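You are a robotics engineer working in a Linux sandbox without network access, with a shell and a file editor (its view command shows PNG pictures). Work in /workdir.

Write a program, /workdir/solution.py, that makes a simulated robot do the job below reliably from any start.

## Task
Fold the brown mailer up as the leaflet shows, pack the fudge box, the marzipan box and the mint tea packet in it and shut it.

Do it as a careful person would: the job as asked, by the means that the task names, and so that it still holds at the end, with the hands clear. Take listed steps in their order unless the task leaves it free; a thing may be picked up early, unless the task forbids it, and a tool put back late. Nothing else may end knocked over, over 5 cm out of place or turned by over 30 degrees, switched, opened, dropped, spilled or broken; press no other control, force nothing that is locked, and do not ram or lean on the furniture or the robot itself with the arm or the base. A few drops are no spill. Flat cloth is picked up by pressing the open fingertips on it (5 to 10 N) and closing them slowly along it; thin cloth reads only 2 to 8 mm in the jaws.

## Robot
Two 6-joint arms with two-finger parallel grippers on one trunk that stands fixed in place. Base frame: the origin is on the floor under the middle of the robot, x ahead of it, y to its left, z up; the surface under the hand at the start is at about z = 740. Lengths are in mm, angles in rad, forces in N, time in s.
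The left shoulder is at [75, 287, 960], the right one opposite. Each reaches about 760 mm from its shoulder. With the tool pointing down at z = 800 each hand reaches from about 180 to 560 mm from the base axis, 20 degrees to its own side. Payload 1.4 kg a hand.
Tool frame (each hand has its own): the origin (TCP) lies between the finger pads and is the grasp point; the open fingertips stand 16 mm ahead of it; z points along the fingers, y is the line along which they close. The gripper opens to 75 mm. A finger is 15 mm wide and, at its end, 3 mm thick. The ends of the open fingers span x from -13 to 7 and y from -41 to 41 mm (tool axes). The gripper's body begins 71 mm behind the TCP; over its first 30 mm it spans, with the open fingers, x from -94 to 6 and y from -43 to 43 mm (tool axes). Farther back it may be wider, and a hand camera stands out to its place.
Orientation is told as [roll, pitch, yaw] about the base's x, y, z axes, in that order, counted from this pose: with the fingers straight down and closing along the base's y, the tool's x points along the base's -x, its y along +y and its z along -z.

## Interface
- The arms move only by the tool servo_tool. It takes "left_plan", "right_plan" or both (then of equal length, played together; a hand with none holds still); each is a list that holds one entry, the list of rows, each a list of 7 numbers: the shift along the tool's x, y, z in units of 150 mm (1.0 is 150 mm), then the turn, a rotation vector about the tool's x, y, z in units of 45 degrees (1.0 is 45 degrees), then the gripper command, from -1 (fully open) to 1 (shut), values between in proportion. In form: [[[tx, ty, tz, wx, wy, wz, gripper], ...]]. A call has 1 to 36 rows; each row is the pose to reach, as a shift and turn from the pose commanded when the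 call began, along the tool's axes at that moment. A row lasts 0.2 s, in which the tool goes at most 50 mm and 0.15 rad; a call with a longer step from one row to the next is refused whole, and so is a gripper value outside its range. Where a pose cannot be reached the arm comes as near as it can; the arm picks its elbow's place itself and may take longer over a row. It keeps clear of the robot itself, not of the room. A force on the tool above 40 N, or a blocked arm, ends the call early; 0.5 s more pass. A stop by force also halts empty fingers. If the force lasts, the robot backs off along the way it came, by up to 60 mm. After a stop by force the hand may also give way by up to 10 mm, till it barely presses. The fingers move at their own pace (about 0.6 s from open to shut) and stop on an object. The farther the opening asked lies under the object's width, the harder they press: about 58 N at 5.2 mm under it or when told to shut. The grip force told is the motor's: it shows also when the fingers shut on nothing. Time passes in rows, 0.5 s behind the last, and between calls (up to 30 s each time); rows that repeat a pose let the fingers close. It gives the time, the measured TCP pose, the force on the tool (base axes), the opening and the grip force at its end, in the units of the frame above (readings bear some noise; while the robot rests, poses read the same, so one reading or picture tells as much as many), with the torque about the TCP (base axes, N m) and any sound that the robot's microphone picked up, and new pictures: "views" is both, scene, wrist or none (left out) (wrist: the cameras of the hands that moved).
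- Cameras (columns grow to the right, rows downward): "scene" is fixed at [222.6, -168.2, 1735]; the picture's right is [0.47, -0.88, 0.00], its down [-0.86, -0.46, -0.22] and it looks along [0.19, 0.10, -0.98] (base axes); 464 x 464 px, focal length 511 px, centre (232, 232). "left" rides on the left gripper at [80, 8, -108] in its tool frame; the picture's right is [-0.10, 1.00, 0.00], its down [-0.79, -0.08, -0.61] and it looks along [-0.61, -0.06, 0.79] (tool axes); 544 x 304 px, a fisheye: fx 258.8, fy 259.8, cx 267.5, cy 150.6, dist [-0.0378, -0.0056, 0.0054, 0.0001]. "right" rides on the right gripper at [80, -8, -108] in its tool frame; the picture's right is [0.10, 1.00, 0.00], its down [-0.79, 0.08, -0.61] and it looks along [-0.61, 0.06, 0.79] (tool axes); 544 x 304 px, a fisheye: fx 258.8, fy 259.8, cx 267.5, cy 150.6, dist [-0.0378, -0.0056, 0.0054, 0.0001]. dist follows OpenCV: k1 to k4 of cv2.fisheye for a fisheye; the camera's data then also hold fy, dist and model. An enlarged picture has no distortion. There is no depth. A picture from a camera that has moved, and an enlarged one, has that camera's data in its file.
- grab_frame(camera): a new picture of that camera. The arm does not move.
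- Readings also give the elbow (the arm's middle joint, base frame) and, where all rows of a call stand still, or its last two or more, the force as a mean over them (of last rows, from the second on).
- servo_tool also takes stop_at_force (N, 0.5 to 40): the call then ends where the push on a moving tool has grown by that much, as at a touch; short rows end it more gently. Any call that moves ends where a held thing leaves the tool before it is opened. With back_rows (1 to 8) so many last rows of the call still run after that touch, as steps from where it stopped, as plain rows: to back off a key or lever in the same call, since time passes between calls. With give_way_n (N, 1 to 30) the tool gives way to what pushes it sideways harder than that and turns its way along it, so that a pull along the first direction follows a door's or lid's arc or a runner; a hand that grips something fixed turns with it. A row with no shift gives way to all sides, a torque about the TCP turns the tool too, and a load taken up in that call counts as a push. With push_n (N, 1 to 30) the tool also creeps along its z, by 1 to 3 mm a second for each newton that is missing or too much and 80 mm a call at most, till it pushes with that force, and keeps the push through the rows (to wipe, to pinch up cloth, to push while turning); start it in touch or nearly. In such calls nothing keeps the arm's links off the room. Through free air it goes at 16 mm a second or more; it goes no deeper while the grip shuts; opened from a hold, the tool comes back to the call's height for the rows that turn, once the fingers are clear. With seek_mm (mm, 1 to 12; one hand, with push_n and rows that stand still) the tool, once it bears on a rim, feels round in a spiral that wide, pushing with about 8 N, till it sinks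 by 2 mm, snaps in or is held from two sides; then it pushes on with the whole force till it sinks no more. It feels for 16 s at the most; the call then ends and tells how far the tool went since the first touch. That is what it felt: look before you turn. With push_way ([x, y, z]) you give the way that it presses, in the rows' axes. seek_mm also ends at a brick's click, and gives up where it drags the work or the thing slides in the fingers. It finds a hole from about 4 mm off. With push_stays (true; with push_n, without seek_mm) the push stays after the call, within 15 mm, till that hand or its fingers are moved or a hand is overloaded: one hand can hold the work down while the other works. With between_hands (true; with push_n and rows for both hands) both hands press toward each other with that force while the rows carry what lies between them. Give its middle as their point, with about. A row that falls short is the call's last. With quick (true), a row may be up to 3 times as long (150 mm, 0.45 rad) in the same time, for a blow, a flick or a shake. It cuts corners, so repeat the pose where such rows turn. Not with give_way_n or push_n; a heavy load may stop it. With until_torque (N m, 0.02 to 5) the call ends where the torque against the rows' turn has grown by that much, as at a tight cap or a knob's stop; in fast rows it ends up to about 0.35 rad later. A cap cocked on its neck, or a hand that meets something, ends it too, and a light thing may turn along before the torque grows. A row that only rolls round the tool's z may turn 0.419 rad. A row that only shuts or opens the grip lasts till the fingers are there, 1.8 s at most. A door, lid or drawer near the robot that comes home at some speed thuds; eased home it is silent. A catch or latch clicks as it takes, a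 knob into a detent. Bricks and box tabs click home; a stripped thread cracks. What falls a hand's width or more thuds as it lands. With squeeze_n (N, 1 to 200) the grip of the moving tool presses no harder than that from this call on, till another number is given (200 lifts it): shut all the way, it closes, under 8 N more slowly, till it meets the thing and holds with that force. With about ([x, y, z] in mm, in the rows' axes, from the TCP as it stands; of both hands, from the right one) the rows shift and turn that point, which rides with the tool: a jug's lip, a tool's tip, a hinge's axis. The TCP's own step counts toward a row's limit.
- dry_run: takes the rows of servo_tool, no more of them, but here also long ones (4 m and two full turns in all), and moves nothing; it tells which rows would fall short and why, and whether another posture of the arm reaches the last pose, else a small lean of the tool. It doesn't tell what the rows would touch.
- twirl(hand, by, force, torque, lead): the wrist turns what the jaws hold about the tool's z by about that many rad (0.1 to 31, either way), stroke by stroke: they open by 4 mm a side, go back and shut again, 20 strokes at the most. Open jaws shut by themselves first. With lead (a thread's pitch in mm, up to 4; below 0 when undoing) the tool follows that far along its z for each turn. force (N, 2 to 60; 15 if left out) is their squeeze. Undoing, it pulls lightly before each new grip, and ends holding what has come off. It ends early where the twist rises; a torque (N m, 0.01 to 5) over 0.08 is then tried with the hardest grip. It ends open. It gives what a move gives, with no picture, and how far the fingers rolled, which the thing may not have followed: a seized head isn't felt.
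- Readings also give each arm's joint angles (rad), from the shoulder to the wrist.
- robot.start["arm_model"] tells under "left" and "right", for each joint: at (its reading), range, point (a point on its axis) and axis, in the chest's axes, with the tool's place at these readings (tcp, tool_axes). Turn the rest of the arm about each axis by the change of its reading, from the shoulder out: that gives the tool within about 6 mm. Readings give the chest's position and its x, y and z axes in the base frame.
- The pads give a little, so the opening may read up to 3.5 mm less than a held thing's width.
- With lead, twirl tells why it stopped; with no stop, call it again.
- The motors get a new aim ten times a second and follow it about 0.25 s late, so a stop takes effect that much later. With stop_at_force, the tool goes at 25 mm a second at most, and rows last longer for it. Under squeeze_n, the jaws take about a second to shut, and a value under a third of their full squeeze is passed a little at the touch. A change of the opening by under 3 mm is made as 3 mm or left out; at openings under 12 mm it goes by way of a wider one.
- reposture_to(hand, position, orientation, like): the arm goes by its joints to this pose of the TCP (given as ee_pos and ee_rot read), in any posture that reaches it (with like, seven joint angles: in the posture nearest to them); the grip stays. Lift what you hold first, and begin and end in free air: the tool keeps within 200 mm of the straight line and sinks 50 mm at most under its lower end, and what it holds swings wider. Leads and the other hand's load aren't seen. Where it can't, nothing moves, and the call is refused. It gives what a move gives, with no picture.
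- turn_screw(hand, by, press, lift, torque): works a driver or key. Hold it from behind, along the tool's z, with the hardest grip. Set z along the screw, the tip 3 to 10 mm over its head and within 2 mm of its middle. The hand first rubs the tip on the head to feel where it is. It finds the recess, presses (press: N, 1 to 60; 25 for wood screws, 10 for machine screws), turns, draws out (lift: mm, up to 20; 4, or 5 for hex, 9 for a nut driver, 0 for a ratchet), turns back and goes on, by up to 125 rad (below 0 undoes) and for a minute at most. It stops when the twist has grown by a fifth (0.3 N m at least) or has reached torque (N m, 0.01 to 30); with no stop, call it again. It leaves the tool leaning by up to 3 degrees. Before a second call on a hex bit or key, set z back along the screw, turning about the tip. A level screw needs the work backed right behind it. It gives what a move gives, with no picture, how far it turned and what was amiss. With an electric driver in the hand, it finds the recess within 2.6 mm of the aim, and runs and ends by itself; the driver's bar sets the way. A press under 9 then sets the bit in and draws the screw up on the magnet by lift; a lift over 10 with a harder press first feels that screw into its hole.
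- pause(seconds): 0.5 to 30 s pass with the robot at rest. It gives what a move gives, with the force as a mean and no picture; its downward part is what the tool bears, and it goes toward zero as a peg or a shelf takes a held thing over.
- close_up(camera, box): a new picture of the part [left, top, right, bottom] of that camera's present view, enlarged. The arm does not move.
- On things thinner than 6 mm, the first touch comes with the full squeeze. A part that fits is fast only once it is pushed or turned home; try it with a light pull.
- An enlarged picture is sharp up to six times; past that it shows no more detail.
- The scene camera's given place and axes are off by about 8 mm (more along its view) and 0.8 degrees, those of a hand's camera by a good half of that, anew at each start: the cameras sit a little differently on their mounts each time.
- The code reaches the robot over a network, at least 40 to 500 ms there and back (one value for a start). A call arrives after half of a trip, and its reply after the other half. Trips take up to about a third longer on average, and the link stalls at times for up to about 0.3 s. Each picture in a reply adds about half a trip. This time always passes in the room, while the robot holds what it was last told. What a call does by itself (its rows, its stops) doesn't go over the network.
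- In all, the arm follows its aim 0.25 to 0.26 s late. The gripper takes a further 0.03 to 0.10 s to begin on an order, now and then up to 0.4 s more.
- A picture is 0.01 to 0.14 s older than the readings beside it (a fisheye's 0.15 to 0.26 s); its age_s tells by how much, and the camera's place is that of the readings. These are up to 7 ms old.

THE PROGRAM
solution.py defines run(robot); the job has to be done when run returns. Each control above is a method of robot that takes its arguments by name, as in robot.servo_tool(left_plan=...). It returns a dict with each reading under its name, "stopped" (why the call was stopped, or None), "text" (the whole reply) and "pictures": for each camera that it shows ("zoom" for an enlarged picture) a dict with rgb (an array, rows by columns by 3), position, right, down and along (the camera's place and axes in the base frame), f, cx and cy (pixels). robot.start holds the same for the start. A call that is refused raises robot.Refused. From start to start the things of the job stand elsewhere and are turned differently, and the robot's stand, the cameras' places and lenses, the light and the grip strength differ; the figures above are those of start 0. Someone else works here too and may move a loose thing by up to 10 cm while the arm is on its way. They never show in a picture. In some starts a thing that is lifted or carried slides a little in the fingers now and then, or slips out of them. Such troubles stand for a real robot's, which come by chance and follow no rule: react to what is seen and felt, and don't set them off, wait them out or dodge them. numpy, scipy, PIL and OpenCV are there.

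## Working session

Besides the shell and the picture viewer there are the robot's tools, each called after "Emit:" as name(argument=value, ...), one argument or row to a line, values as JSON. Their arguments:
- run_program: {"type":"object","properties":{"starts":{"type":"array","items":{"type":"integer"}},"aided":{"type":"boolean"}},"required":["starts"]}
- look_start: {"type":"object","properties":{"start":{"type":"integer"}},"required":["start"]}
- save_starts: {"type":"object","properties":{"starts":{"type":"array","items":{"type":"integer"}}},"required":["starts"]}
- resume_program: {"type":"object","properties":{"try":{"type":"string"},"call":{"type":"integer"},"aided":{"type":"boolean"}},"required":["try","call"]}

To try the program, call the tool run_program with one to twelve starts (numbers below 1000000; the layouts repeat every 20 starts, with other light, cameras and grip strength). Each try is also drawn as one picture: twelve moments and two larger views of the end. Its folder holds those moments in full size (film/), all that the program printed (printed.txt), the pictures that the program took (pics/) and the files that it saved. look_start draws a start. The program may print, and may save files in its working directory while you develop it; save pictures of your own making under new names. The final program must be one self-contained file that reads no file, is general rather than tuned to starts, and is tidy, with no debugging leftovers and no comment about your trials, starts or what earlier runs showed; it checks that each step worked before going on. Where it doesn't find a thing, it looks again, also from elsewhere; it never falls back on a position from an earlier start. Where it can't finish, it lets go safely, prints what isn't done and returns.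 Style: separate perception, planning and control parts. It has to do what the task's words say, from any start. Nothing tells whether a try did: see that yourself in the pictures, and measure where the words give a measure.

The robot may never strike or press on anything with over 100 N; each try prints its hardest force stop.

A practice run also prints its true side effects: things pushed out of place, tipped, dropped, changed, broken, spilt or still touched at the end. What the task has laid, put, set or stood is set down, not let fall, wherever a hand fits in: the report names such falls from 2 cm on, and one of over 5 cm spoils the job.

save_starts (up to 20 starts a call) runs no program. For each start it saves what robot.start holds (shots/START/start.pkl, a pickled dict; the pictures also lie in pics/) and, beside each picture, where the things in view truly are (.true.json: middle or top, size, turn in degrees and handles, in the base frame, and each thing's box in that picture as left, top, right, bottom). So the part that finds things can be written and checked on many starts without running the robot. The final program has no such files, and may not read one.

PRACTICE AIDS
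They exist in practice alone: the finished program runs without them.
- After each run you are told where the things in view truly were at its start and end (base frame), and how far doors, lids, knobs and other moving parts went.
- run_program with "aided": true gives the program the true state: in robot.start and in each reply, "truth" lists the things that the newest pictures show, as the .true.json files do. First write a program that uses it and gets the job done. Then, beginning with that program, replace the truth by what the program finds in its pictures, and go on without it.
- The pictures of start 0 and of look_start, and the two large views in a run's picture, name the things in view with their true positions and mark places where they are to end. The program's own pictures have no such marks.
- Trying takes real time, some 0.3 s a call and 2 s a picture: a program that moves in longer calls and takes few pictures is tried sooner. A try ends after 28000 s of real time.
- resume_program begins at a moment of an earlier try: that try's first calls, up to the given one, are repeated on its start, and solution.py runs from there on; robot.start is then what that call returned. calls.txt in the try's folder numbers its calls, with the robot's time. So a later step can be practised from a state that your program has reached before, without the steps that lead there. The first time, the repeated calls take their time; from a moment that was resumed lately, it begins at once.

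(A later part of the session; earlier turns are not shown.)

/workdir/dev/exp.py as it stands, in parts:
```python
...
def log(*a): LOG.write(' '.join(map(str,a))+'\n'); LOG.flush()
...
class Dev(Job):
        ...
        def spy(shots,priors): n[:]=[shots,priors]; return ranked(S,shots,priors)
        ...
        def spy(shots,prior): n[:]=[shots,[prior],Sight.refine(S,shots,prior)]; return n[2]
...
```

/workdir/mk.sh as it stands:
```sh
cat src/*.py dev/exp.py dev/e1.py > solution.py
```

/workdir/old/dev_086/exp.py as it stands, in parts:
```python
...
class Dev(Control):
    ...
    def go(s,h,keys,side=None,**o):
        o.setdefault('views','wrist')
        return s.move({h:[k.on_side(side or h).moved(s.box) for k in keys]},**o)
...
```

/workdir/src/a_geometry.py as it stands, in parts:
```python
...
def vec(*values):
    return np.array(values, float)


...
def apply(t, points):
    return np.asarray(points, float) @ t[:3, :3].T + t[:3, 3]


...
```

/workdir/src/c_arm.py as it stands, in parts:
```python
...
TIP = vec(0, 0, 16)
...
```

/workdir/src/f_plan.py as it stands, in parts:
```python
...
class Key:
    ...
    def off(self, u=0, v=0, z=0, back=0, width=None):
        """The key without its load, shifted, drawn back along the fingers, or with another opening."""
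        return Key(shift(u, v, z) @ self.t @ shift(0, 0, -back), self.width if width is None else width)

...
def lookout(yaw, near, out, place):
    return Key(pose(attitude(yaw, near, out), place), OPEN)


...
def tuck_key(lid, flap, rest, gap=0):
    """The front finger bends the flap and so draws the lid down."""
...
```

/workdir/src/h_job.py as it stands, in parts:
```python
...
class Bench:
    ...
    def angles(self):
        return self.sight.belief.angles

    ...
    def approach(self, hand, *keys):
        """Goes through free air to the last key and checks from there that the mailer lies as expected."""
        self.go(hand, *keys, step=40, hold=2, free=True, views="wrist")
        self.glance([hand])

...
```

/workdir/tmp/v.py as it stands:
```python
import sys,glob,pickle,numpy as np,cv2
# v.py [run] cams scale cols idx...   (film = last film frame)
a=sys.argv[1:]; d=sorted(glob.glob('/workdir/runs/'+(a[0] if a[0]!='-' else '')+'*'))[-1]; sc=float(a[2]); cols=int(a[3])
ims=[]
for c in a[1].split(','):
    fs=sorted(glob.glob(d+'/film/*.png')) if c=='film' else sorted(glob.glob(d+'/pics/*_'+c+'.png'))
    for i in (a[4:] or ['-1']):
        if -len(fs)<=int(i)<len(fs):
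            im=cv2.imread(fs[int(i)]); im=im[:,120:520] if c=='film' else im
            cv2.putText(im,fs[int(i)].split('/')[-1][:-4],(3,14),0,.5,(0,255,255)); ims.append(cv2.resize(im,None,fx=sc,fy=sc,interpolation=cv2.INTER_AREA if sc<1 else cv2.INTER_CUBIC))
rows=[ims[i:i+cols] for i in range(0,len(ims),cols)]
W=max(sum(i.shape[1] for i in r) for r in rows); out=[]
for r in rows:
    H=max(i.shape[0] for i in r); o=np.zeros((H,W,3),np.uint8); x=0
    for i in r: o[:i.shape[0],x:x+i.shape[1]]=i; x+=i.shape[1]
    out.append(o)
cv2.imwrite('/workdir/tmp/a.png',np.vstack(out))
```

Emit:
run_program(
  starts=[11,15,17,0],
  aided=true,
)

```text
start 11: the program ran to its end; ended at 539 s after 172 calls; force stops 0; side effects: none; picture: runs/118_start11/film.png
truly, at the start (base frame, mm): brown mailer middle [304.0, 7.0, 741.0], turned -108.0 degrees; fudge box middle [536.0, 249.0, 749.0], turned 174.0 degrees; brown mailer inside top [308.0, 6.0, 743.0], turned -108.0 degrees; marzipan box middle [294.0, -283.0, 749.0], turned 28.0 degrees; mint tea packet middle [545.0, -217.0, 749.0], turned 127.0 degrees; brown mailer right back ear middle [353.0, -131.0, 741.0], turned to 0.0 degrees (shut 90.0, open 0.0); brown mailer left outer wall middle [343.0, 126.0, 741.0], turned to -0.0 degrees (shut 90.0, open 0.0); brown mailer left wall top middle [353.0, 159.0, 741.0], turned to 0.0 degrees (shut 90.0, open 0.0); brown mailer left front ear middle [255.0, 145.0, 741.0], turned to -0.0 degrees (shut 90.0, open 0.0); brown mailer right lid wing middle [443.0, -149.0, 741.0], turned to 0.0 degrees (shut 90.0, open 0.0); brown mailer left inner wall middle [364.0, 191.0, 741.0], turned to 0.0 degrees (shut 90.0, open 0.0); brown mailer right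 wall top middle [255.0, -145.0, 741.0], turned to 0.0 degrees (shut 90.0, open 0.0); brown mailer right outer wall middle [266.0, -112.0, 741.0], turned to -0.0 degrees (shut 90.0, open 0.0); brown mailer left back ear middle [425.0, 90.0, 741.0], turned to 0.0 degrees (shut 90.0, open 0.0); brown mailer right inner wall middle [244.0, -178.0, 741.0], turned to 0.0 degrees (shut 90.0, open 0.0); brown mailer front wall middle [218.0, 34.0, 741.0], turned to 0.0 degrees (shut 90.0, open 0.0)
truly, at the end (base frame, mm): brown mailer middle [336.0, 20.0, 769.0], turned -89.0 degrees; fudge box middle [536.0, 249.0, 749.0], turned 174.0 degrees; brown mailer inside top [340.0, 20.0, 768.0], turned -89.0 degrees; marzipan box middle [294.0, -283.0, 749.0], turned 28.0 degrees; mint tea packet middle [561.0, -195.0, 749.0], turned 179.0 degrees; brown mailer right front ear middle [258.0, -98.0, 810.0], turned to 0.5 degrees (shut 90.0, open 0.0); brown mailer left front ear middle [255.0, 135.0, 810.0], turned to 1.1 degrees (shut 90.0, open 0.0); brown mailer left inner wall middle [333.0, 214.0, 770.0], turned to 0.0 degrees (shut 90.0, open 0.0); brown mailer right inner wall middle [339.0, -174.0, 769.0], turned to -0.1 degrees (shut 90.0, open 0.0); brown mailer left wall top middle [333.0, 180.0, 769.0], turned to 0.1 degrees (shut 90.0, open 0.0); brown mailer right wall top middle [339.0, -140.0, 769.0], turned to -0.1 degrees (shut 90.0, open 0.0); brown mailer left outer wall middle [334.0, 145.0, 769.0], turned to 0.5 degrees (shut 90.0, open 0.0); brown mailer right outer wall middle [338.0, -105.0, 769.0], turned to 0.2 degrees (shut 90.0, open 0.0); brown mailer left back ear middle [410.0, 112.0, 775.0], turned to 87.0 degrees (shut 90.0, open 0.0); long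 slat middle [361.0, -353.0, 770.0], turned -180.0 degrees; brown mailer right back ear middle [413.0, -69.0, 775.0], turned to 89.1 degrees (shut 90.0, open 0.0)
truly, parts that move: brown mailer right back ear turns from 90 (shut) to 0 (open) degrees: 0 at the start, 0 to 154.4 on the way, 89.1 at the end; brown mailer left outer wall turns from 90 (shut) to 0 (open) degrees: -0 at the start, -0 to 1.2 on the way, 0.5 at the end; brown mailer left wall top turns from 90 (shut) to 0 (open) degrees: 0 at the start, 0 to 0.1 on the way, 0.1 at the end; brown mailer left front ear turns from 90 (shut) to 0 (open) degrees: -0 at the start, -0 to 1.2 on the way, 1.1 at the end; brown mailer right lid wing turns from 90 (shut) to 0 (open) degrees: 0 at the start, -1.5 to 0.1 on the way, -1.4 at the end; brown mailer left inner wall turns from 90 (shut) to 0 (open) degrees: 0 at the start, 0 to 0 on the way, 0 at the end; brown mailer right wall top turns from 90 (shut) to 0 (open) degrees: 0 at the start, -0.2 to 0.1 on the way, -0.1 at the end; brown mailer right outer wall turns from 90 (shut) to 0 (open) degrees: -0 at the start, -0 to 0.3 on the way, 0.2 at the end

start 15: the program ran to its end; ended at 419 s after 144 calls; force stops 2, the hardest at 45 N; side effects: none; picture: runs/118_start15/film.png
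truly, at the start (base frame, mm): brown mailer middle [287.0, 115.0, 741.0], turned -102.0 degrees; fudge box middle [471.0, 314.0, 749.0], turned -77.0 degrees; brown mailer inside top [291.0, 114.0, 743.0], turned -102.0 degrees; marzipan box middle [359.0, -109.0, 749.0], turned -67.0 degrees; mint tea packet middle [455.0, -166.0, 749.0], turned -180.0 degrees; brown mailer left outer wall middle [313.0, 237.0, 741.0], turned to -0.0 degrees (shut 90.0, open 0.0); brown mailer right wall top middle [255.0, -42.0, 741.0], turned to 0.0 degrees (shut 90.0, open 0.0); brown mailer right outer wall middle [262.0, -7.0, 741.0], turned to -0.0 degrees (shut 90.0, open 0.0); brown mailer right inner wall middle [248.0, -75.0, 741.0], turned to 0.0 degrees (shut 90.0, open 0.0); brown mailer back wall middle [376.0, 96.0, 741.0], turned to -0.0 degrees (shut 90.0, open 0.0); brown mailer front wall middle [199.0, 133.0, 741.0], turned to 0.0 degrees (shut 90.0, open 0.0); brown mailer left back ear middle [398.0, 210.0, 741.0], turned to 0.0 degrees (shut 90.0, open 0.0); brown mailer left wall top middle [320.0, 271.0, 741.0], turned to 0.0 degrees (shut 90.0, open 0.0); brown mailer left front ear middle [224.0, 247.0, 741.0], turned to -0.0 degrees (shut 90.0, open 0.0); brown mailer right back ear middle [351.0, -17.0, 741.0], turned to 0.0 degrees (shut 90.0, open 0.0); brown mailer right front ear middle [176.0, 19.0, 741.0], turned to -0.0 degrees (shut 90.0, open 0.0)
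truly, at the end (base frame, mm): brown mailer middle [329.0, 74.0, 741.0], turned -90.0 degrees; fudge box middle [471.0, 314.0, 749.0], turned -77.0 degrees; brown mailer inside top [333.0, 74.0, 743.0], turned -90.0 degrees; marzipan box middle [566.0, -143.0, 749.0], turned -2.0 degrees; mint tea packet middle [455.0, -166.0, 749.0], turned -180.0 degrees; brown mailer left inner wall middle [329.0, 268.0, 743.0], turned to 0.0 degrees (shut 90.0, open 0.0); brown mailer right inner wall middle [330.0, -120.0, 742.0], turned to -0.4 degrees (shut 90.0, open 0.0); brown mailer left wall top middle [329.0, 234.0, 742.0], turned to 0.1 degrees (shut 90.0, open 0.0); brown mailer right wall top middle [330.0, -86.0, 742.0], turned to -0.5 degrees (shut 90.0, open 0.0); brown mailer left outer wall middle [329.0, 199.0, 742.0], turned to 0.8 degrees (shut 90.0, open 0.0); brown mailer right outer wall middle [330.0, -51.0, 742.0], turned to 0.5 degrees (shut 90.0, open 0.0); brown mailer left front ear middle [240.0, 190.0, 742.0], turned to 1.3 degrees (shut 90.0, open 0.0); brown mailer right front ear middle [240.0, -42.0, 742.0], turned to 0.0 degrees (shut 90.0, open 0.0); brown mailer left back ear middle [398.0, 165.0, 780.0], turned to 87.5 degrees (shut 90.0, open 0.0); brown mailer right back ear middle [398.0, -16.0, 780.0], turned to 89.0 degrees (shut 90.0, open 0.0); long slat middle [361.0, -303.0, 770.0], turned -180.0 degrees
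truly, parts that move: brown mailer left outer wall turns from 90 (shut) to 0 (open) degrees: -0 at the start, -0 to 3 on the way, 0.8 at the end; brown mailer right wall top turns from 90 (shut) to 0 (open) degrees: 0 at the start, -0.5 to 0.1 on the way, -0.5 at the end; brown mailer right outer wall turns from 90 (shut) to 0 (open) degrees: -0 at the start, -0 to 0.8 on the way, 0.5 at the end; brown mailer right inner wall turns from 90 (shut) to 0 (open) degrees: 0 at the start, -0.4 to 0 on the way, -0.4 at the end; brown mailer back wall turns from 90 (shut) to 0 (open) degrees: -0 at the start, -0 to 74.8 on the way, 35.6 at the end; brown mailer front wall turns from 90 (shut) to 0 (open) degrees: 0 at the start, 0 to 0.1 on the way, 0.1 at the end; brown mailer left back ear turns from 90 (shut) to 0 (open) degrees: 0 at the start, 0 to 150.2 on the way, 87.5 at the end; brown mailer left wall top turns from 90 (shut) to 0 (open) degrees: 0 at the start, 0 to 0.1 on the way, 0.1 at the end

start 17: the program ran to its end; ended at 768 s after 283 calls; force stops 1, the hardest at 40 N; side effects: none; picture: runs/118_start17/film.png
truly, at the start (base frame, mm): brown mailer middle [408.0, -32.0, 741.0], turned -55.0 degrees; fudge box middle [329.0, 350.0, 749.0], turned 2.0 degrees; brown mailer inside top [411.0, -29.0, 743.0], turned -55.0 degrees; marzipan box middle [629.0, -128.0, 749.0], turned 79.0 degrees; mint tea packet middle [623.0, -234.0, 749.0], turned -176.0 degrees; brown mailer left wall top middle [316.0, 99.0, 741.0], turned to 0.0 degrees (shut 90.0, open 0.0); brown mailer left inner wall middle [297.0, 128.0, 741.0], turned to 0.0 degrees (shut 90.0, open 0.0); brown mailer left outer wall middle [336.0, 71.0, 741.0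], turned to -0.0 degrees (shut 90.0, open 0.0); brown mailer left back ear middle [414.0, 115.0, 741.0], turned to 0.0 degrees (shut 90.0, open 0.0); brown mailer left front ear middle [268.0, 13.0, 741.0], turned to -0.0 degrees (shut 90.0, open 0.0); brown mailer left lid wing middle [495.0, 158.0, 741.0], turned to 0.0 degrees (shut 90.0, open 0.0); brown mailer back wall middle [482.0, 20.0, 741.0], turned to -0.0 degrees (shut 90.0, open 0.0); brown mailer front wall middle [334.0, -83.0, 741.0], turned to 0.0 degrees (shut 90.0, open 0.0); short slat middle [411.0, -423.0, 770.0], turned -180.0 degrees; long slat middle [411.0, -383.0, 770.0], turned -180.0 degrees; short slat middle [411.0, -343.0, 770.0], turned -180.0 degrees
truly, at the end (base frame, mm): brown mailer middle [384.0, 26.0, 741.0], turned -88.0 degrees; fudge box middle [259.0, 344.0, 749.0], turned 3.0 degrees; brown mailer inside top [388.0, 27.0, 743.0], turned -88.0 degrees; marzipan box middle [629.0, -128.0, 749.0], turned 79.0 degrees; mint tea packet middle [623.0, -234.0, 749.0], turned -176.0 degrees; brown mailer left lid wing middle [442.0, 134.0, 863.0], turned to 0.2 degrees (shut 90.0, open 0.0); brown mailer right lid wing middle [450.0, -77.0, 863.0], turned to -1.2 degrees (shut 90.0, open 0.0); brown mailer left wall top middle [381.0, 117.0, 805.0], turned to 87.6 degrees (shut 90.0, open 0.0); brown mailer right wall top middle [387.0, -64.0, 805.0], turned to 82.2 degrees (shut 90.0, open 0.0); long slat middle [416.0, -278.0, 770.0], turned -180.0 degrees; brown mailer left outer wall middle [381.0, 120.0, 773.0], turned to 89.6 degrees (shut 90.0, open 0.0); brown mailer right outer wall middle [388.0, -67.0, 773.0], turned to 89.6 degrees (shut 90.0, open 0.0); brown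 mailer left inner wall middle [381.0, 113.0, 774.0], turned to 91.8 degrees (shut 90.0, open 0.0); brown mailer right inner wall middle [387.0, -60.0, 774.0], turned to 97.1 degrees (shut 90.0, open 0.0); short slat middle [414.0, -317.0, 770.0], turned -180.0 degrees; brown mailer tuck flap middle [448.0, 29.0, 947.0], turned to 0.0 degrees (shut 90.0, open 0.0)
truly, parts that move: brown mailer left wall top turns from 90 (shut) to 0 (open) degrees: 0 at the start, 0 to 88.9 on the way, 87.6 at the end; brown mailer left inner wall turns from 90 (shut) to 0 (open) degrees: 0 at the start, 0 to 110.4 on the way, 91.8 at the end; brown mailer left outer wall turns from 90 (shut) to 0 (open) degrees: -0 at the start, -0 to 90.4 on the way, 89.6 at the end; brown mailer left back ear turns from 90 (shut) to 0 (open) degrees: 0 at the start, 0 to 151.5 on the way, 89.5 at the end; brown mailer left front ear turns from 90 (shut) to 0 (open) degrees: -0 at the start, -14.3 to 142.2 on the way, 89.5 at the end; brown mailer left lid wing turns from 90 (shut) to 0 (open) degrees: 0 at the start, 0 to 0.2 on the way, 0.2 at the end; brown mailer back wall turns from 90 (shut) to 0 (open) degrees: -0 at the start, -0 to 92.1 on the way, 88.9 at the end; brown mailer front wall turns from 90 (shut) to 0 (open) degrees: 0 at the start, 0 to 143.2 on the way, 88.9 at the end

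start 0: the program ran to its end; ended at 941 s after 340 calls; force stops 3, the hardest at 48 N; side effects: none; picture: runs/118_start0/film.png
truly, at the start (base frame, mm): brown mailer middle [307.0, -45.0, 741.0], turned -65.0 degrees; fudge box middle [508.0, 228.0, 749.0], turned -31.0 degrees; brown mailer inside top [311.0, -44.0, 743.0], turned -65.0 degrees; marzipan box middle [251.0, -256.0, 749.0], turned -16.0 degrees; mint tea packet middle [545.0, -277.0, 749.0], turned 94.0 degrees; brown mailer left outer wall middle [255.0, 68.0, 741.0], turned to -0.0 degrees (shut 90.0, open 0.0); brown mailer left wall top middle [240.0, 100.0, 741.0], turned to 0.0 degrees (shut 90.0, open 0.0); brown mailer left inner wall middle [226.0, 131.0, 741.0], turned to 0.0 degrees (shut 90.0, open 0.0); brown mailer left back ear middle [340.0, 97.0, 741.0], turned to 0.0 degrees (shut 90.0, open 0.0); brown mailer right front ear middle [275.0, -188.0, 741.0], turned to -0.0 degrees (shut 90.0, open 0.0); brown mailer left front ear middle [178.0, 23.0, 741.0], turned to -0.0 degrees (shut 90.0, open 0.0); brown mailer right inner wall middle [389.0, -222.0, 741.0], turned to 0.0 degrees (shut 90.0, open 0.0); brown mailer right wall top middle [374.0, -191.0, 741.0], turned to 0.0 degrees (shut 90.0, open 0.0); brown mailer right outer wall middle [360.0, -159.0, 741.0], turned to -0.0 degrees (shut 90.0, open 0.0); long slat middle [361.0, -403.0, 770.0], turned -180.0 degrees; brown mailer back wall middle [390.0, -7.0, 741.0], turned to -0.0 degrees (shut 90.0, open 0.0)
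truly, at the end (base frame, mm): brown mailer middle [344.0, 190.0, 741.0], turned -31.0 degrees; fudge box middle [299.0, 235.0, 752.0], turned 60.0 degrees; brown mailer inside top [346.0, 193.0, 743.0], turned -31.0 degrees; marzipan box middle [346.0, 209.0, 752.0], turned 58.0 degrees; mint tea packet middle [399.0, 179.0, 752.0], turned 58.0 degrees; brown mailer left lid wing middle [277.0, 232.0, 829.0], turned to 95.8 degrees (shut 90.0, open 0.0); thumb screw middle [351.0, 431.0, 779.0], turned -90.0 degrees; brown mailer lid middle [353.0, 205.0, 845.0], turned to 45.3 degrees (shut 90.0, open 0.0); brown mailer left wall top middle [267.0, 237.0, 805.0], turned to 82.3 degrees (shut 90.0, open 0.0); waste strainer middle [261.0, 431.0, 765.0], turned -90.0 degrees; brown mailer left inner wall middle [270.0, 235.0, 774.0], turned to 97.0 degrees (shut 90.0, open 0.0); brown mailer left outer wall middle [264.0, 238.0, 773.0], turned to 89.6 degrees (shut 90.0, open 0.0); brown mailer tuck flap middle [323.0, 155.0, 907.0], turned to -7.1 degrees (shut 90.0, open 0.0); brown mailer back wall middle [375.0, 240.0, 773.0], turned to 90.4 degrees (shut 90.0, open 0.0); waste cover middle [441.0, 431.0, 765.0], turned -90.0 degrees; waste bowl middle [261.0, 521.0, 780.0], turned -90.0 degrees
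truly, parts that move: brown mailer left outer wall turns from 90 (shut) to 0 (open) degrees: -0 at the start, -0 to 90.4 on the way, 89.6 at the end; brown mailer left wall top turns from 90 (shut) to 0 (open) degrees: 0 at the start, -0.4 to 98.9 on the way, 82.3 at the end; brown mailer left inner wall turns from 90 (shut) to 0 (open) degrees: 0 at the start, -0.2 to 106.5 on the way, 97 at the end; brown mailer left back ear turns from 90 (shut) to 0 (open) degrees: 0 at the start, 0 to 152.6 on the way, 89.5 at the end; brown mailer right front ear turns from 90 (shut) to 0 (open) degrees: -0 at the start, -17.1 to 144.6 on the way, 89.5 at the end; brown mailer left front ear turns from 90 (shut) to 0 (open) degrees: -0 at the start, -17.1 to 140.5 on the way, 89.5 at the end; brown mailer right inner wall turns from 90 (shut) to 0 (open) degrees: 0 at the start, 0 to 110.4 on the way, 96.5 at the end; brown mailer right wall top turns from 90 (shut) to 0 (open) degrees: 0 at the start, 0 to 84.3 on the way, 82.6 at the end
```

```bash
cd /workdir && ./sm 118; ./lg 118_start11 150 4-5 | head -50
```

```text
--- 118_start0 [0] [1] @17 @25 [2] @37 Lbe=18 @48 Lbe=89 [3] @60 Rbe=2 @72 Rbe=22 @83 Rbe=91 [4] @98 back=11 @112 back=33 
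 !! raising the back wall: row 2 (right hand): limit at 40 N 
 @127 back=35 @141 back=35 [5] @145 front=-1 base=36 
 !! folding the front wall: row 2 (right hand): limit at 40 N 
 @155 front=83 base=1 [6] @170n4 Lfe=83 [7] @185n4 Rfe=86 [8] @212 Rout=92 [9] @233 Lout=92 [10] @244 packed? fudg [25.1 69.5] (array([-7., 49., 12]), '0', 0) @257 packed? mint [-73.2 -29.7] (array([2., -50., 12]), '-1', 0) @270 packed? marz [-20.1 77.6] (array([-2., 1., 12]), '0', 0) [11] @286sh0.85 flap=57 lid=4 [12] @298sh0.82 Rwing=100 Rwing:100/97 [13] @312n4sh0.79 Lwing=100 Lwing:100/96 [14] shut? False 2.5~0.5 sh0.79 1.1 @332sh0.75 lid=5 Lwing:99/96 lid:5/16 Rwing:100/96 shut? False 4.9~0.7 sh0.75 16.4 
 !! shutting the lid: row 9 (left hand): limit at 48 N 
 
 !! hand)["pictures"])[hand]
 KeyError: 'clock' 
END stage 14 cpu 38 calls 340 {'Lout': 9
--- 118_start11 [0] [1] @15 @23 [2] @35 Lbe=19 @46 Lbe=88 [3] @58 Rbe=19 @69 Rbe=90 [4] @84 back=32 @98 back=32 lid:0/-4 @112 back=30 lid:0/-5 back:30/36 @126 back=30 lid:-0/-8 back:30/38 @142n4sh0.71 back=35 lid:-0/-11 back:35/43 [5] @148n4sh0.71 front=1 base=0 lid:-0/-19 back:33/43 @152sh0.80 front=1 base=29 lid:-0/-19 back:28/42 @156sh0.79 front=1 base=29 lid:-0/-19 back:28/42 @160sh0.79 front=-0 base=28 lid:-0/-20 back:28/42 @164sh0.79 front=1 base=28 lid:-0/-20 back:27/41 @168sh0.79 front=1 base=28 lid:-0/-19 back:27/41 @172sh0.80 front=-0 base=28 lid:-0/-20 back:27/41 
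 !! ^^^^^^^^^^^^^^^^^^^^^^^^^^^^^^^^^^^^^^^^^^^^^^^^^^^^^^^^^^^^^^^^^^^^^^^^^^^^^^^^^^^^^^^^^^^^
 
END stage 5 cpu 66 calls 172 {'Rbe': 89,
--- 118_start15 [0] [1] @17 @25 [2] @37 Lbe=17 @48 Lbe=87 [3] @60 Rbe=17 @71 Rbe=89 [4] 
 !! raising the back wall: row 2 (left hand): limit at 45 N 
 @87 back=10 
 !! raising the back wall: row 2 (left hand): limit at 44 N 
 @102 back=33 @116 back=34 @130 back=34 @144 back=34 
 !! all
 
END stage 4 cpu 18 calls 144 {'Lout': 1,
--- 118_start17 [0] [1] EASED r 0.00 bear_down 1433 EASED r 0.00 bear_down 1434 EASED r 0.00 attempt 1582 @14 [2] @26 Lbe=19 @37 Lbe=88 [3] @49 Rbe=2 @61 Rbe=28 @72 Rbe=89 [4] @87 back=13 @101 back=23 
 !! raising the back wall: row 2 (left hand): limit at 40 N 
 @116 back=35 @130 back=35 Rbe:87/90 @144 back=36 [5] @148 front=-0 base=36 @157 front=80 base=3 front:80/83 [6] @172n4 Lfe=83 [7] @187n4 Rfe=84 [8] @212 Lout=92 Ltop:83/88 Lin:96/92 [9] @233 Rout=92 [10] 
 !! packing the fudge box: it is not in the hand
 @240 packed? fudg False (array([-114., 322., 9]), '1', 0) 
 !! packing the fudge box: a pose is out of reach
 @249 packed? fudg False (array([-114., 322., 9]), '1', 0) 
 !! packing the fudge box: a pose is out of reach
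 @258 packed? fudg False (array([-114., 322., 9]), '1', 0) 
 !! packing the fudge box: a pose is out of reach
 @267 packed? fudg False (array([-114., 322., 9]), '1', 0) 
 !! packing the fudge box: a pose is out of reach
 @276 packed? fudg False (array([-114., 322., 9]), '1', 0) 
 !! ~~~~~~~~~~~~~^^^^^^
 
END stage 10 cpu 31 calls 283 {'Ltop': 8
--- 118_start11
== 4 raise the back wall
70 L[-1 37 66] F[0 2 2] w60
 glance sh0.98/59 [1 2 0] d[0 -2]-1.4
71 L[-6 40 8] F[-1 2 10] w60
72 L[-8 41 4] F[-4 4 26] w60
73 L[-8 41 6] F[-1 3 22] w60
74 R[89 -89 80] F[-1 0 2] w30
 glance sh0.98/63 [-1 -3 0] d[0 1]-0.8
75 R[75 -90 35] F[-1 -1 3] w30
76 R[75 -89 34] F[-9 -5 2] w2
77 R[48 -91 36] F[6 0 11] w2 back=38
78 R[16 -93 16] F[2 2 20] w2 back=76
79 R[16 -93 16] F[2 1 20] w2
80
81 R[33 -91 33] F[-8 -4 -6] w2 M[321 20]1 t1 back=56
82 R[34 -92 100] F[0 1 -3] w34 M[321 20]1 back=35
83 L[-1 45 53] F[0 0 -4] w60
84 L[-32 209 175] F[2 0 -1] w75 R[-30 -212 176] F[4 1 1] w74
S@84 n2 sh0.94 back=32~0.9 d[1 0]-0.9
85 L[-2 33 68] F[0 0 3] w60 lid=-4
 glance sh0.94/71 [1 3 0] d[-1 -2]-1.2 lid:0/-4
86 L[-6 42 7] F[-2 2 14] w60
87 L[-9 45 3] F[-6 3 26] w60
88 L[-9 44 6] F[-4 4 23] w60
89 R[58 -94 91] F[1 0 3] w30
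 glance sh0.89/52 [-3 -3 0] d[1 0]-0.8 lid:0/-4
90 R[51 -91 39] F[-1 -1 2] w30
91 R[51 -90 39] F[-2 -2 2] w2 Rbe=88
92 R[26 -90 25] F[-1 -2 23] w2 back=73
93 R[21 -91 22] F[1 0 21] w2 Rbe=90 back=75
94
95 R[39 -90 38] F[-8 -4 -2] w2 M[322 19]1 t1 back=57
96 R[42 -92 111] F[0 0 -4] w34 M[322 20]1 back=36
97 L[0 50 56] F[0 -1 -3] w60
98 L[-32 210 174] F[-2 2 -3] w75 R[-29 -211 176] F[4 1 1] w74
S@98 n2 sh0.94 back=32~0.9 d[0 0]-0.5 lid:0/-4
99 L[-3 38 67] F[-1 1 3] w60
 glance sh0.91/71 [0 2 0] d[-1 -2]-0.7 lid:0/-5 back:32/36
100 L[-5 41 8] F[-1 2 8] w60
101 L[-6 44 5] F[-4 2 26] w60
102 L[-6 44 6] F[-2 0 22] w60
103 R[58 -93 89] F[1 0 2] w30
 glance sh0.91/52 [-2 -2 0] d[1 0]-0.5 lid:0/-5
104 R[50 -90 42] F[-1 -1 3] w30
105 R[51 -90 42] F[-4 -1 3] w2 Rbe=88
106 R[24 -90 28] F[5 1 6] w2 back=73
107 R[18 -92 22] F[-1 -1 21] w2 Rbe=90 back=79
108
109 R[37 -90 39] F[-10 -4 -1] w2 M[323 20]1 t1 back=59
```

```bash
cd /workdir && ./lg 118_start15 150 4-4 | head -36; ./lg 118_start0 150 5-5; ./lg 118_start17 150 4-4 | sed -n 8,14p
```

```text
--- 118_start15
== 4 raise the back wall
72 L[-2 36 66] F[-2 1 2] w60
 glance sh0.96/80 [-1 1 0] d[-1 -4]0.1
73 L[-6 40 9] F[-2 0 9] w60
74 L[-9 41 5] F[-4 1 26] w60
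75 L[-9 41 7] F[-1 1 22] w60
76 R[85 -90 85] F[-8 -5 1] w30
 glance sh0.96/60 [0 -3 0] d[-1 -1]0.3
77 R[77 -90 32] F[0 -1 3] w30
78 R[78 -90 32] F[-8 -7 1] w2
79 R[53 -92 35] F[5 1 13] w2 back=34
80 R[51 -91 32] F[5 -3 20] w2 Rbe=91 back=30
81 R[51 -91 32] F[6 -3 21] w2
82
83 R[68 -92 46] F[-10 -6 -7] w2 Lfe=3 Lout=3 M[327 70]-1 t3 Rbe=88 back=11
84 R[68 -93 48] F[4 3 0] w34 row 2 (left hand): limit at 45 N (the readings are from afte Lfe=1 Lout=0 M[326 72]-1
!! raising the back wall: stopped in row 2 (left hand): the force on the tool passed its limit at 45 N (the readings are from after the stop); the com
85 L[-9 72 66] F[0 0 -4] w75 M[328 72]-1
86 R[69 -91 115] F[1 0 -3] w58
87 L[-37 210 175] F[-5 0 -1] w75 R[-39 -211 173] F[4 2 0] w75
S@87 n2 sh0.93 back=10~0.6 d[-1 -2]0.3
88 L[-3 39 64] F[1 1 3] w60
 glance sh0.92/75 [1 2 0] d[-2 -4]0.0
89 L[-5 42 7] F[-4 2 15] w59
90 L[-8 44 4] F[-3 1 27] w59
91 L[-8 44 6] F[0 0 22] w59
92 R[77 -89 87] F[-8 -6 0] w30
 glance sh0.90/54 [-2 -4 0] d[-1 -1]0.5
93 R[70 -89 39] F[-1 -2 3] w30
94 R[70 -90 38] F[2 0 3] w2 Rbe=89
95 R[43 -92 36] F[5 1 11] w2 back=46
96 R[18 -93 20] F[1 0 20] w2 back=74
97
98 R[36 -91 37] F[-8 -5 -3] w2 M[328 72]-1 t1 back=56
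99 R[34 -92 37] F[4 5 -2] w34 row 2 (left hand): limit at 44 N (the readings are from afte M[328 73]-1 back=34
--- 118_start0
== 5 raise the front wall
142 R[123 -42 79] F[0 0 2] w0
 glance sh0.89/57 [-2 2 0] d[0 -5]-0.2
143 R[160 -43 12] F[-5 -2 2] w0 M[340 -51]0 t36
144 R[162 -40 137] F[0 0 -3] w0
145 L[-39 212 175] F[3 0 2] w74 R[-34 -211 177] F[4 0 1] w75
S@145 n2 sh0.92 front=-1~1.1 base=36~0.5
146 R[-82 -50 125] F[0 -1 1] w60
 glance sh0.84/52 [-2 0 0]
147 R[-64 -38 88] F[-1 0 3] w60
148 R[-59 -35 90] F[0 3 1] w2 M[337 -51]-1 t31 front=31
149 R[-50 -33 35] F[-2 -3 5] w2 M[308 -50]-2 front=100
150 R[-33 -31 22] F[0 1 9] w2 Lfe=-17 M[301 -48]-2 Rfe=-17 back=22 front=144
151 R[-51 -37 31] F[4 1 0] w2 Lfe=-5 M[290 -52]0 Rfe=-5 back=29 front=123
152 R[-72 -36 35] F[0 1 2] w2 M[352 -50]1 back=32 front=90
153 R[-64 -35 36] F[-1 -1 2] w3/4 row 2 (right hand): limit at 40 N (the readings are from aft M[363 -49]0 front=86
!! folding the front wall: stopped in row 2 (right hand): the force on the tool passed its limit at 40 N (the readings are from after the stop); the c
154 R[-64 -61 100] F[0 1 -3] w27 front=84
155 L[-41 210 173] F[-5 1 -2] w74 R[-39 -212 173] F[-2 0 0] w75
S@155 n2 sh0.92 front=83~1.5 base=1~1.0 d[-2 -3]-0.1
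77 R[88 -91 83] F[-5 -2 0] w30
 glance sh0.98/55 [-2 -3 0] d[1 2]0.6
78 R[75 -91 35] F[-1 0 2] w30
79 R[75 -92 34] F[-12 -5 2] w2
80 R[46 -92 37] F[4 0 15] w2 back=37
81 R[46 -92 34] F[4 -1 23] w2 back=32
82 R[46 -92 34] F[4 -2 20] w2
```

```bash
cd /workdir && ./lg 118_start0 150 14-14; ./lg 118_start17 170 10-10 | head -24
```

```text
--- 118_start0
== 14 shut the lid
shut? False 2.5~0.5 sh0.79 1.1
313 L[60 6 208] F[3 -1 2] w66
 glance sh0.72/34 [-3 3 0] d[2 -6]-0.9 Lwing:100/96
314 L[-3 5 129] F[3 2 5] w66 M[363 31]0 flap=99 lid=20
315 R[73 6 51] F[0 -1 3] w0 M[362 31]0
316 R[65 7 45] F[9 2 -3] w0
317 L[10 8 122] F[4 -2 0] w69 R[56 6 44] F[-1 0 -2] w0 M[356 31]0 flap=69 lid=10
318 L[19 8 121] F[-1 1 5] w63 R[50 6 45] F[3 1 -2] w0 M[350 32]-2 flap=76 lid=7
319 L[22 7 117] F[0 0 9] w57/5 R[51 6 46] F[-1 -2 -2] w0 M[351 31]-1 flap=86
320 L[21 7 117] F[1 -3 10] w52/40 R[51 6 47] F[6 1 -1] w0 M[352 30]0 lid=9
321 L[16 7 114] F[-1 -1 11] w52/58 R[51 6 47] F[0 -1 -1] w0 flap=87 lid=14
322 L[14 6 111] F[-3 1 14] w52/58 R[51 6 47] F[7 0 -2] w0 flap=90 lid=19
323 L[13 7 109] F[-6 2 16] w52/57 R[51 6 47] F[8 0 0] w0 M[352 29]0 flap=92 lid=23
324 L[-4 5 96] F[-7 2 14] w57 R[53 6 49] F[-2 -1 -1] w0 M[351 30]-2 lid=27
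325 L[-3 4 97] F[-3 2 18] w64 R[65 8 49] F[-5 -1 2] w0 M[352 30]-2 t4 back=89
326 L[-2 3 97] F[-2 3 19] w75 R[65 8 48] F[3 1 -1] w0 M[353 30]-2 t8
327 R[90 9 115] F[-1 1 -3] w0 M[352 30]-2 t8 flap=90
328 R[-35 -209 171] F[6 2 0] w75 M[352 29]-2 t7
329 L[15 1 84] F[0 5 24] w75 M[359 29]-2 t27 back=84 flap=85 lid=52
330 L[14 2 82] F[0 6 29] w75 M[358 29]-2 t26 lid=53
331 L[-42 2 130] F[1 0 -3] w75 M[319 38]-10 back=90 flap=58 lid=16
332 L[-45 206 174] F[-4 0 -1] w75 R[-36 -210 171] F[4 1 0] w75 M[354 181]58 t9 flap=48
S@332 n2 sh0.75 lid=5~0.7 Lwing:99/96 lid:5/16 Rwing:100/96
shut? False 4.9~0.7 sh0.75 16.4
333 L[-71 67 89] F[0 1 6] w34 row 9 (left hand): limit at 48 N (the readings are from afte M[344 190]59 flap=-52 lid=81
!! shutting the lid: stopped in row 9 (left hand): the force on the tool passed its limit at 48 N (the readings are from after the stop); the commande
334 L[-68 84 133] F[-1 -1 -3] w59 flap=-7 lid=56 {'left hand out of reach, ap': "row 6 (row 6: the arm would meet the robot's body; short by 22.0 mm a
335 L[-68 86 133] F[0 -2 -2] w58 R[-301 -153 174] F[-3 3 -1] w75 {'left hand out of reach, ap': "row 1 (row 1: the arm would meet the robot's body; sh
336 R[-339 -224 182] F[1 0 0] w75
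337 R[-298 -154 173] F[3 -5 1] w75
338 L[-49 65 185] F[-3 4 -2] w74 lid=45
339 L[114 124 175] F[-5 4 -1] w74
!! hand)["pictures"])[hand]
 ~~~~~~~~~~~~~~~~~~~~~^^^^^^^^^^^^^
 File "solution.py", line 2141, in f
 r=getattr(s.r,name)(**k); s.n+=1; j=s.job; t='#%.1f '%r['clock']
 ~^^^^^^^^^
KeyError: 'clock'
END stage 14 cpu 38 calls 340 {'Lout': 90, 'Ltop': 82, 'Lin': 97, 'Lbe': 90, 'Rfe': 90, 'Lfe': 90, 'Rin': 96, 'Rtop': 83, 'Rout': 90, 'back': 90, 'Lwi
--- 118_start17
== 10 pack the items
fetch fudg [1 -1] 0 at [330 349] yaw 2 merit 1.16 pitch 18 to [351 230]
234 L[-68 322 86] F[0 -2 3] w75
235 L[-59 325 47] F[1 -2 2] w68
236 L[-60 326 5] F[-1 -1 7] w68
237 L[-58 327 5] F[1 0 10] w0
238 L[-56 327 30] F[2 0 -4] w0
!! packing the fudge box: it is not in the hand
239 L[-76 326 94] F[1 -2 -3] w24
240 L[-44 216 172] F[-6 1 -2] w75 R[-64 -211 172] F[-4 -1 -1] w75
S@240 n2 sh0.91 d[1 1]0.4
241 L[-32 6 124] F[-2 4 0] w75
242 L[-46 215 171] F[-1 0 -2] w75
packed? fudg False (array([-114., 322., 9]), '1', 0)
243 L[56 257 173] F[-6 1 -1] w75 R[35 -261 172] F[-7 0 -2] w75
244 L[139 185 156] F[-2 1 2] w75 R[124 -197 155] F[-6 -1 0] w75
245 L[-69 304 182] F[4 0 1] w75 R[-96 -297 182] F[5 0 1] w75
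246 L[-49 215 173] F[-6 0 -1] w75 R[-66 -210 173] F[-5 0 0] w75
fetch fudg [-1 -1] -1 at [258 343] yaw 2 merit 1.01 pitch 18 to [351 230]
247 L[-134 319 147] F[4 1 2] w75 {'left hand out of reach, ap': "row 5 (row 5: the arm would meet the robot's body; short by 21.0 mm an"}
!! packing the fudge box: a pose is out of reach
248 L[-152 320 214] F[0 -2 -3] w75
249 L[-45 215 173] F[-4 0 -2] w75 R[-65 -210 173] F[-5 0 0] w75
```

```bash
cd /workdir && ./lg 114_start7 150 14-14; ./lg 114_start4 150 14-14 | head -30; ./lg 118_start0 150 11-11
```

```text
--- 114_start7
== 14 shut the lid
shut? False -6.5~0.7 sh0.86 -5.6
241 L[88 4 214] F[-5 1 -2] w66 lid=-10
 glance sh0.89/42 [0 0 0] d[0 7]0.2
242 L[-17 7 128] F[5 -2 2] w66 M[366 20]0 back=91 flap=93 lid=38
243 R[73 8 52] F[0 -1 3] w0
244 R[66 7 44] F[8 2 -3] w0 M[365 20]0
245 L[-3 8 120] F[0 -2 3] w66 R[61 7 44] F[11 0 -2] w0 M[363 19]0 flap=116
246 L[-5 8 115] F[-6 -1 7] w63 R[61 7 44] F[5 -2 -1] w0 lid=40
247 L[-7 8 111] F[-9 4 9] w57/9 R[63 7 44] F[3 -1 -1] w0 M[363 19]0 t2 back=90 lid=45
248 L[-14 8 105] F[-4 0 8] w50/12 R[64 7 44] F[7 0 0] w0 M[364 19]-1 t2 lid=55
249 L[-18 8 97] F[-5 0 8] w50/16 R[63 7 44] F[7 -1 -1] w0 M[364 19]-1 t1 lid=61
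250 L[-22 7 88] F[-6 0 6] w49/15 R[63 7 44] F[4 -2 -1] w0 lid=67
251 L[-25 7 81] F[-7 1 7] w49/14 R[62 7 44] F[14 1 0] w0 M[364 19]-1 lid=71
252 L[-27 9 81] F[-4 3 5] w56 R[62 6 44] F[-2 -1 -2] w0 M[362 20]-2 lid=68
253 L[-32 9 81] F[-1 1 4] w64 R[64 7 45] F[-3 -1 -1] w0 back=91 flap=104
254 L[-41 9 77] F[-3 2 3] w75 R[64 7 45] F[-2 -1 -1] w0 M[359 20]-1 flap=101 lid=76
255 R[90 7 111] F[0 0 -3] w0 M[355 20]-1 lid=79
256 R[-40 -208 167] F[5 2 0] w75 flap=99
257 L[-47 9 69] F[-4 4 18] w74 flap=88 lid=92
258 L[-49 12 65] F[-3 4 22] w74
259 L[-46 4 129] F[2 0 -3] w75
260 L[-38 210 176] F[-6 0 -1] w75 R[-41 -210 170] F[1 1 -3] w75
S@260 n2 sh0.80 lid=87~0.9 d[0 8]0.2 lid:87/92 flap:100/88
261 L[-31 137 81] F[1 0 3] w75
262 L[-43 207 173] F[-4 0 -2] w75
shut? True 91.3~1.1 sh0.74 91.5
END stage 14 cpu 32 calls 262 {'Lfe': 90, 'Rin': 100, 'Rtop': 79, 'Rout': 90, 'Rfe': 90, 'front': 89, 'Lout': 90, 'Ltop': 81, 'Rbe': 90, 'Lin': 99, 'L
--- 114_start4
--- 118_start0
== 11 fold the tuck flap
273 R[-60 -57 80] F[1 0 4] w36
 glance sh0.92/49 [0 -1 0] d[-1 -2]-0.5
274 R[-62 -32 28] F[-3 -2 2] w36
275 R[-61 -32 27] F[4 3 4] w2 M[379 -63]-2
276 R[-60 -34 26] F[-4 -6 6] w2 M[368 31]0 t1
277 R[-62 -37 24] F[1 -2 22] w2
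278 R[-61 -37 24] F[1 0 20] w2
279 L[58 80 236] F[8 -1 2] w40
 glance sh0.82/38 [-3 4 0] d[-1 -5]-0.1
280 L[58 43 207] F[0 1 2] w40
281 L[58 44 206] F[-4 0 0] w2
282 L[93 46 171] F[-3 2 4] w2 M[368 31]0 back=86 flap=99 lid=-24
283 L[13 44 185] F[4 6 0] w2 M[367 31]0 back=91 flap=59 lid=8
284 L[-30 91 209] F[3 -4 0] w34 flap=57
285 R[-65 -64 83] F[4 4 -1] w34 lid=1
286 L[-39 211 169] F[-5 -1 -2] w75 R[-41 -209 172] F[-5 0 -2] w75
S@286 n2 sh0.85 flap=57~2.4 lid=4~0.8 d[0 -4]0.2
```

```bash
cd /workdir && sed -i "s/r=getattr(s.r,name)(\*\*k); s.n+=1; j=s.job; t='#%.1f '%r\['clock'\]/r=getattr(s.r,name)(**k); s.n+=1; j=s.job\n            if name=='grab_frame': log('  grab',s.truth(r)); return r\n            t='#%.1f '%r['clock']/" dev/exp.py && cat > dev/e1.py <<'E'
FIX=False; WATCH=tuple(range(8,15))
def main(j,first):
    j.stage=14; hand='left'; lid,flap=j.angles['lid'],j.angles['flap']; log(lid,flap)
    j.go('right',lookout(-90,0,50,(0,190,130)),free=True)
    above = tuck_key(lid, flap, flap, gap=14).off()
    j.approach(hand, above.off(z=60), above)
    rows=[(lid+2,flap+4),(8,flap+12),(14,flap+16),(22,flap+17),(30,flap+18),(37,flap+19),(44,flap+20)]
    for row in rows:
        k=tuck_key(*row,flap); j.go(hand,k,step=10,hold=2); log('    want',vec(*row),apply(k.t,TIP).round(),k.force); j.spy.grab_frame(camera='right')
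E
sh mk.sh
```

```text
(no output)
```

Emit:
resume_program(
  try="118_start0",
  call=312,
  aided=true,
)

```text
start 0: the program ran to its end; ended at 896 s after 16 calls; force stops 2, the hardest at 40 N; side effects: gift box lid is still touched; gift box flap is still touched; picture: runs/119_start0/film.png
truly, at the start (base frame, mm): brown mailer middle [307.0, -45.0, 741.0], turned -65.0 degrees; fudge box middle [508.0, 228.0, 749.0], turned -31.0 degrees; brown mailer inside top [311.0, -44.0, 743.0], turned -65.0 degrees; marzipan box middle [251.0, -256.0, 749.0], turned -16.0 degrees; mint tea packet middle [545.0, -277.0, 749.0], turned 94.0 degrees; brown mailer left outer wall middle [255.0, 68.0, 741.0], turned to -0.0 degrees (shut 90.0, open 0.0); brown mailer left wall top middle [240.0, 100.0, 741.0], turned to 0.0 degrees (shut 90.0, open 0.0); brown mailer left inner wall middle [226.0, 131.0, 741.0], turned to 0.0 degrees (shut 90.0, open 0.0); brown mailer left back ear middle [340.0, 97.0, 741.0], turned to 0.0 degrees (shut 90.0, open 0.0); brown mailer right front ear middle [275.0, -188.0, 741.0], turned to -0.0 degrees (shut 90.0, open 0.0); brown mailer left front ear middle [178.0, 23.0, 741.0], turned to -0.0 degrees (shut 90.0, open 0.0); brown mailer right inner wall middle [389.0, -222.0, 741.0], turned to 0.0 degrees (shut 90.0, open 0.0); brown mailer right wall top middle [374.0, -191.0, 741.0], turned to 0.0 degrees (shut 90.0, open 0.0); brown mailer right outer wall middle [360.0, -159.0, 741.0], turned to -0.0 degrees (shut 90.0, open 0.0); long slat middle [361.0, -403.0, 770.0], turned -180.0 degrees; brown mailer back wall middle [390.0, -7.0, 741.0], turned to -0.0 degrees (shut 90.0, open 0.0)
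truly, at the end (base frame, mm): brown mailer middle [363.0, 32.0, 741.0], turned -90.0 degrees; fudge box middle [359.0, 81.0, 752.0], turned 1.0 degrees; marzipan box middle [361.0, 32.0, 752.0], turned 1.0 degrees; mint tea packet middle [365.0, -18.0, 752.0], turned -1.0 degrees; brown mailer tuck flap middle [352.0, 32.0, 893.0], turned to 102.4 degrees (shut 90.0, open 0.0); brown mailer lid middle [397.0, 32.0, 857.0], turned to 22.6 degrees (shut 90.0, open 0.0); brown mailer left lid wing middle [376.0, 111.0, 848.0], turned to 95.8 degrees (shut 90.0, open 0.0); brown mailer right lid wing middle [376.0, -48.0, 848.0], turned to 96.6 degrees (shut 90.0, open 0.0); brown mailer left wall top middle [363.0, 122.0, 805.0], turned to 82.1 degrees (shut 90.0, open 0.0); brown mailer right wall top middle [363.0, -59.0, 805.0], turned to 82.9 degrees (shut 90.0, open 0.0); brown mailer front wall middle [304.0, 31.0, 773.0], turned to 89.8 degrees (shut 90.0, open 0.0); brown mailer back wall middle [421.0, 32.0, 773.0], turned to 91.2 degrees (shut 90.0, open 0.0); brown mailer left inner wall middle [363.0, 118.0, 774.0], turned to 97.2 degrees (shut 90.0, open 0.0); brown mailer left outer wall middle [363.0, 125.0, 773.0], turned to 89.6 degrees (shut 90.0, open 0.0); brown mailer right outer wall middle [363.0, -62.0, 773.0], turned to 89.6 degrees (shut 90.0, open 0.0); brown mailer right inner wall middle [363.0, -55.0, 774.0], turned to 96.4 degrees (shut 90.0, open 0.0)
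truly, parts that move: brown mailer left outer wall turns from 90 (shut) to 0 (open) degrees: -0 at the start, -0 to 90.4 on the way, 89.6 at the end; brown mailer left wall top turns from 90 (shut) to 0 (open) degrees: 0 at the start, -0.4 to 98.9 on the way, 82.1 at the end; brown mailer left inner wall turns from 90 (shut) to 0 (open) degrees: 0 at the start, -0.2 to 106.5 on the way, 97.2 at the end; brown mailer left back ear turns from 90 (shut) to 0 (open) degrees: 0 at the start, 0 to 152.6 on the way, 89.5 at the end; brown mailer right front ear turns from 90 (shut) to 0 (open) degrees: -0 at the start, -17.1 to 144.6 on the way, 89.5 at the end; brown mailer left front ear turns from 90 (shut) to 0 (open) degrees: -0 at the start, -17.1 to 140.5 on the way, 89.5 at the end; brown mailer right inner wall turns from 90 (shut) to 0 (open) degrees: 0 at the start, 0 to 110.4 on the way, 96.4 at the end; brown mailer right wall top turns from 90 (shut) to 0 (open) degrees: 0 at the start, 0 to 84.3 on the way, 82.9 at the end
```

```bash
cd /workdir && ./lg "" 150; python3 tmp/v.py - right 0.9 3 -7 -5 -4 -3 -2 -1
```

```text
--- 119_start0
resume 0.6 118_start0/sta stage 13
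2.5102912891566938 59.276013013303555
313 R[0 -179 118] F[-1 1 1] w75 M[363 32]0 lid=-1
314 L[59 5 206] F[9 -3 2] w66 flap=60
 glance sh0.76/35 [-3 2 0] d[2 -6]-0.4 Lwing:100/96
315 L[48 5 192] F[6 -1 3] w66 flap=77 lid=2
 want [4.5 63.3] [51 3 195] [0 0 -1.4]
 grab
317 L[41 6 183] F[2 0 2] w66 flap=86 lid=5
 want [8 71.3] [42 3 188] [0.4 0 -4.2]
 grab
319 L[30 6 174] F[6 -2 3] w66 flap=92 lid=10
 want [14 75.3] [30 3 180] [0.6 0 -5.3]
 grab
321 L[16 5 165] F[6 -2 4] w66 lid=17
 want [22 76.3] [15 3 169] [0.8 0 -5.5]
 grab
323 L[4 6 153] F[6 -2 3] w66 flap=95 lid=25
 want [30 77.3] [2 3 157] [1.2 0 -5.5]
 grab
325 L[-5 8 140] F[3 -1 3] w66 lid=20
 want [37 78.3] [-8 3 145] [1.5 0 -5.5]
 grab
327 L[-6 7 128] F[3 1 4] w66 flap=102 lid=23
 want [44 79.3] [-17 3 131] [1.9 0 -5.3]
 grab
END stage 14 cpu 0 calls 16 {'Lout': 90, 'Ltop': 82, 'Lin': 97, 'Lbe': 90, 'Rfe': 90, 'Lfe': 90, 'Rin': 96, 'Rtop': 83, 'Rout': 90, 'back': 91, 'Lwing
```

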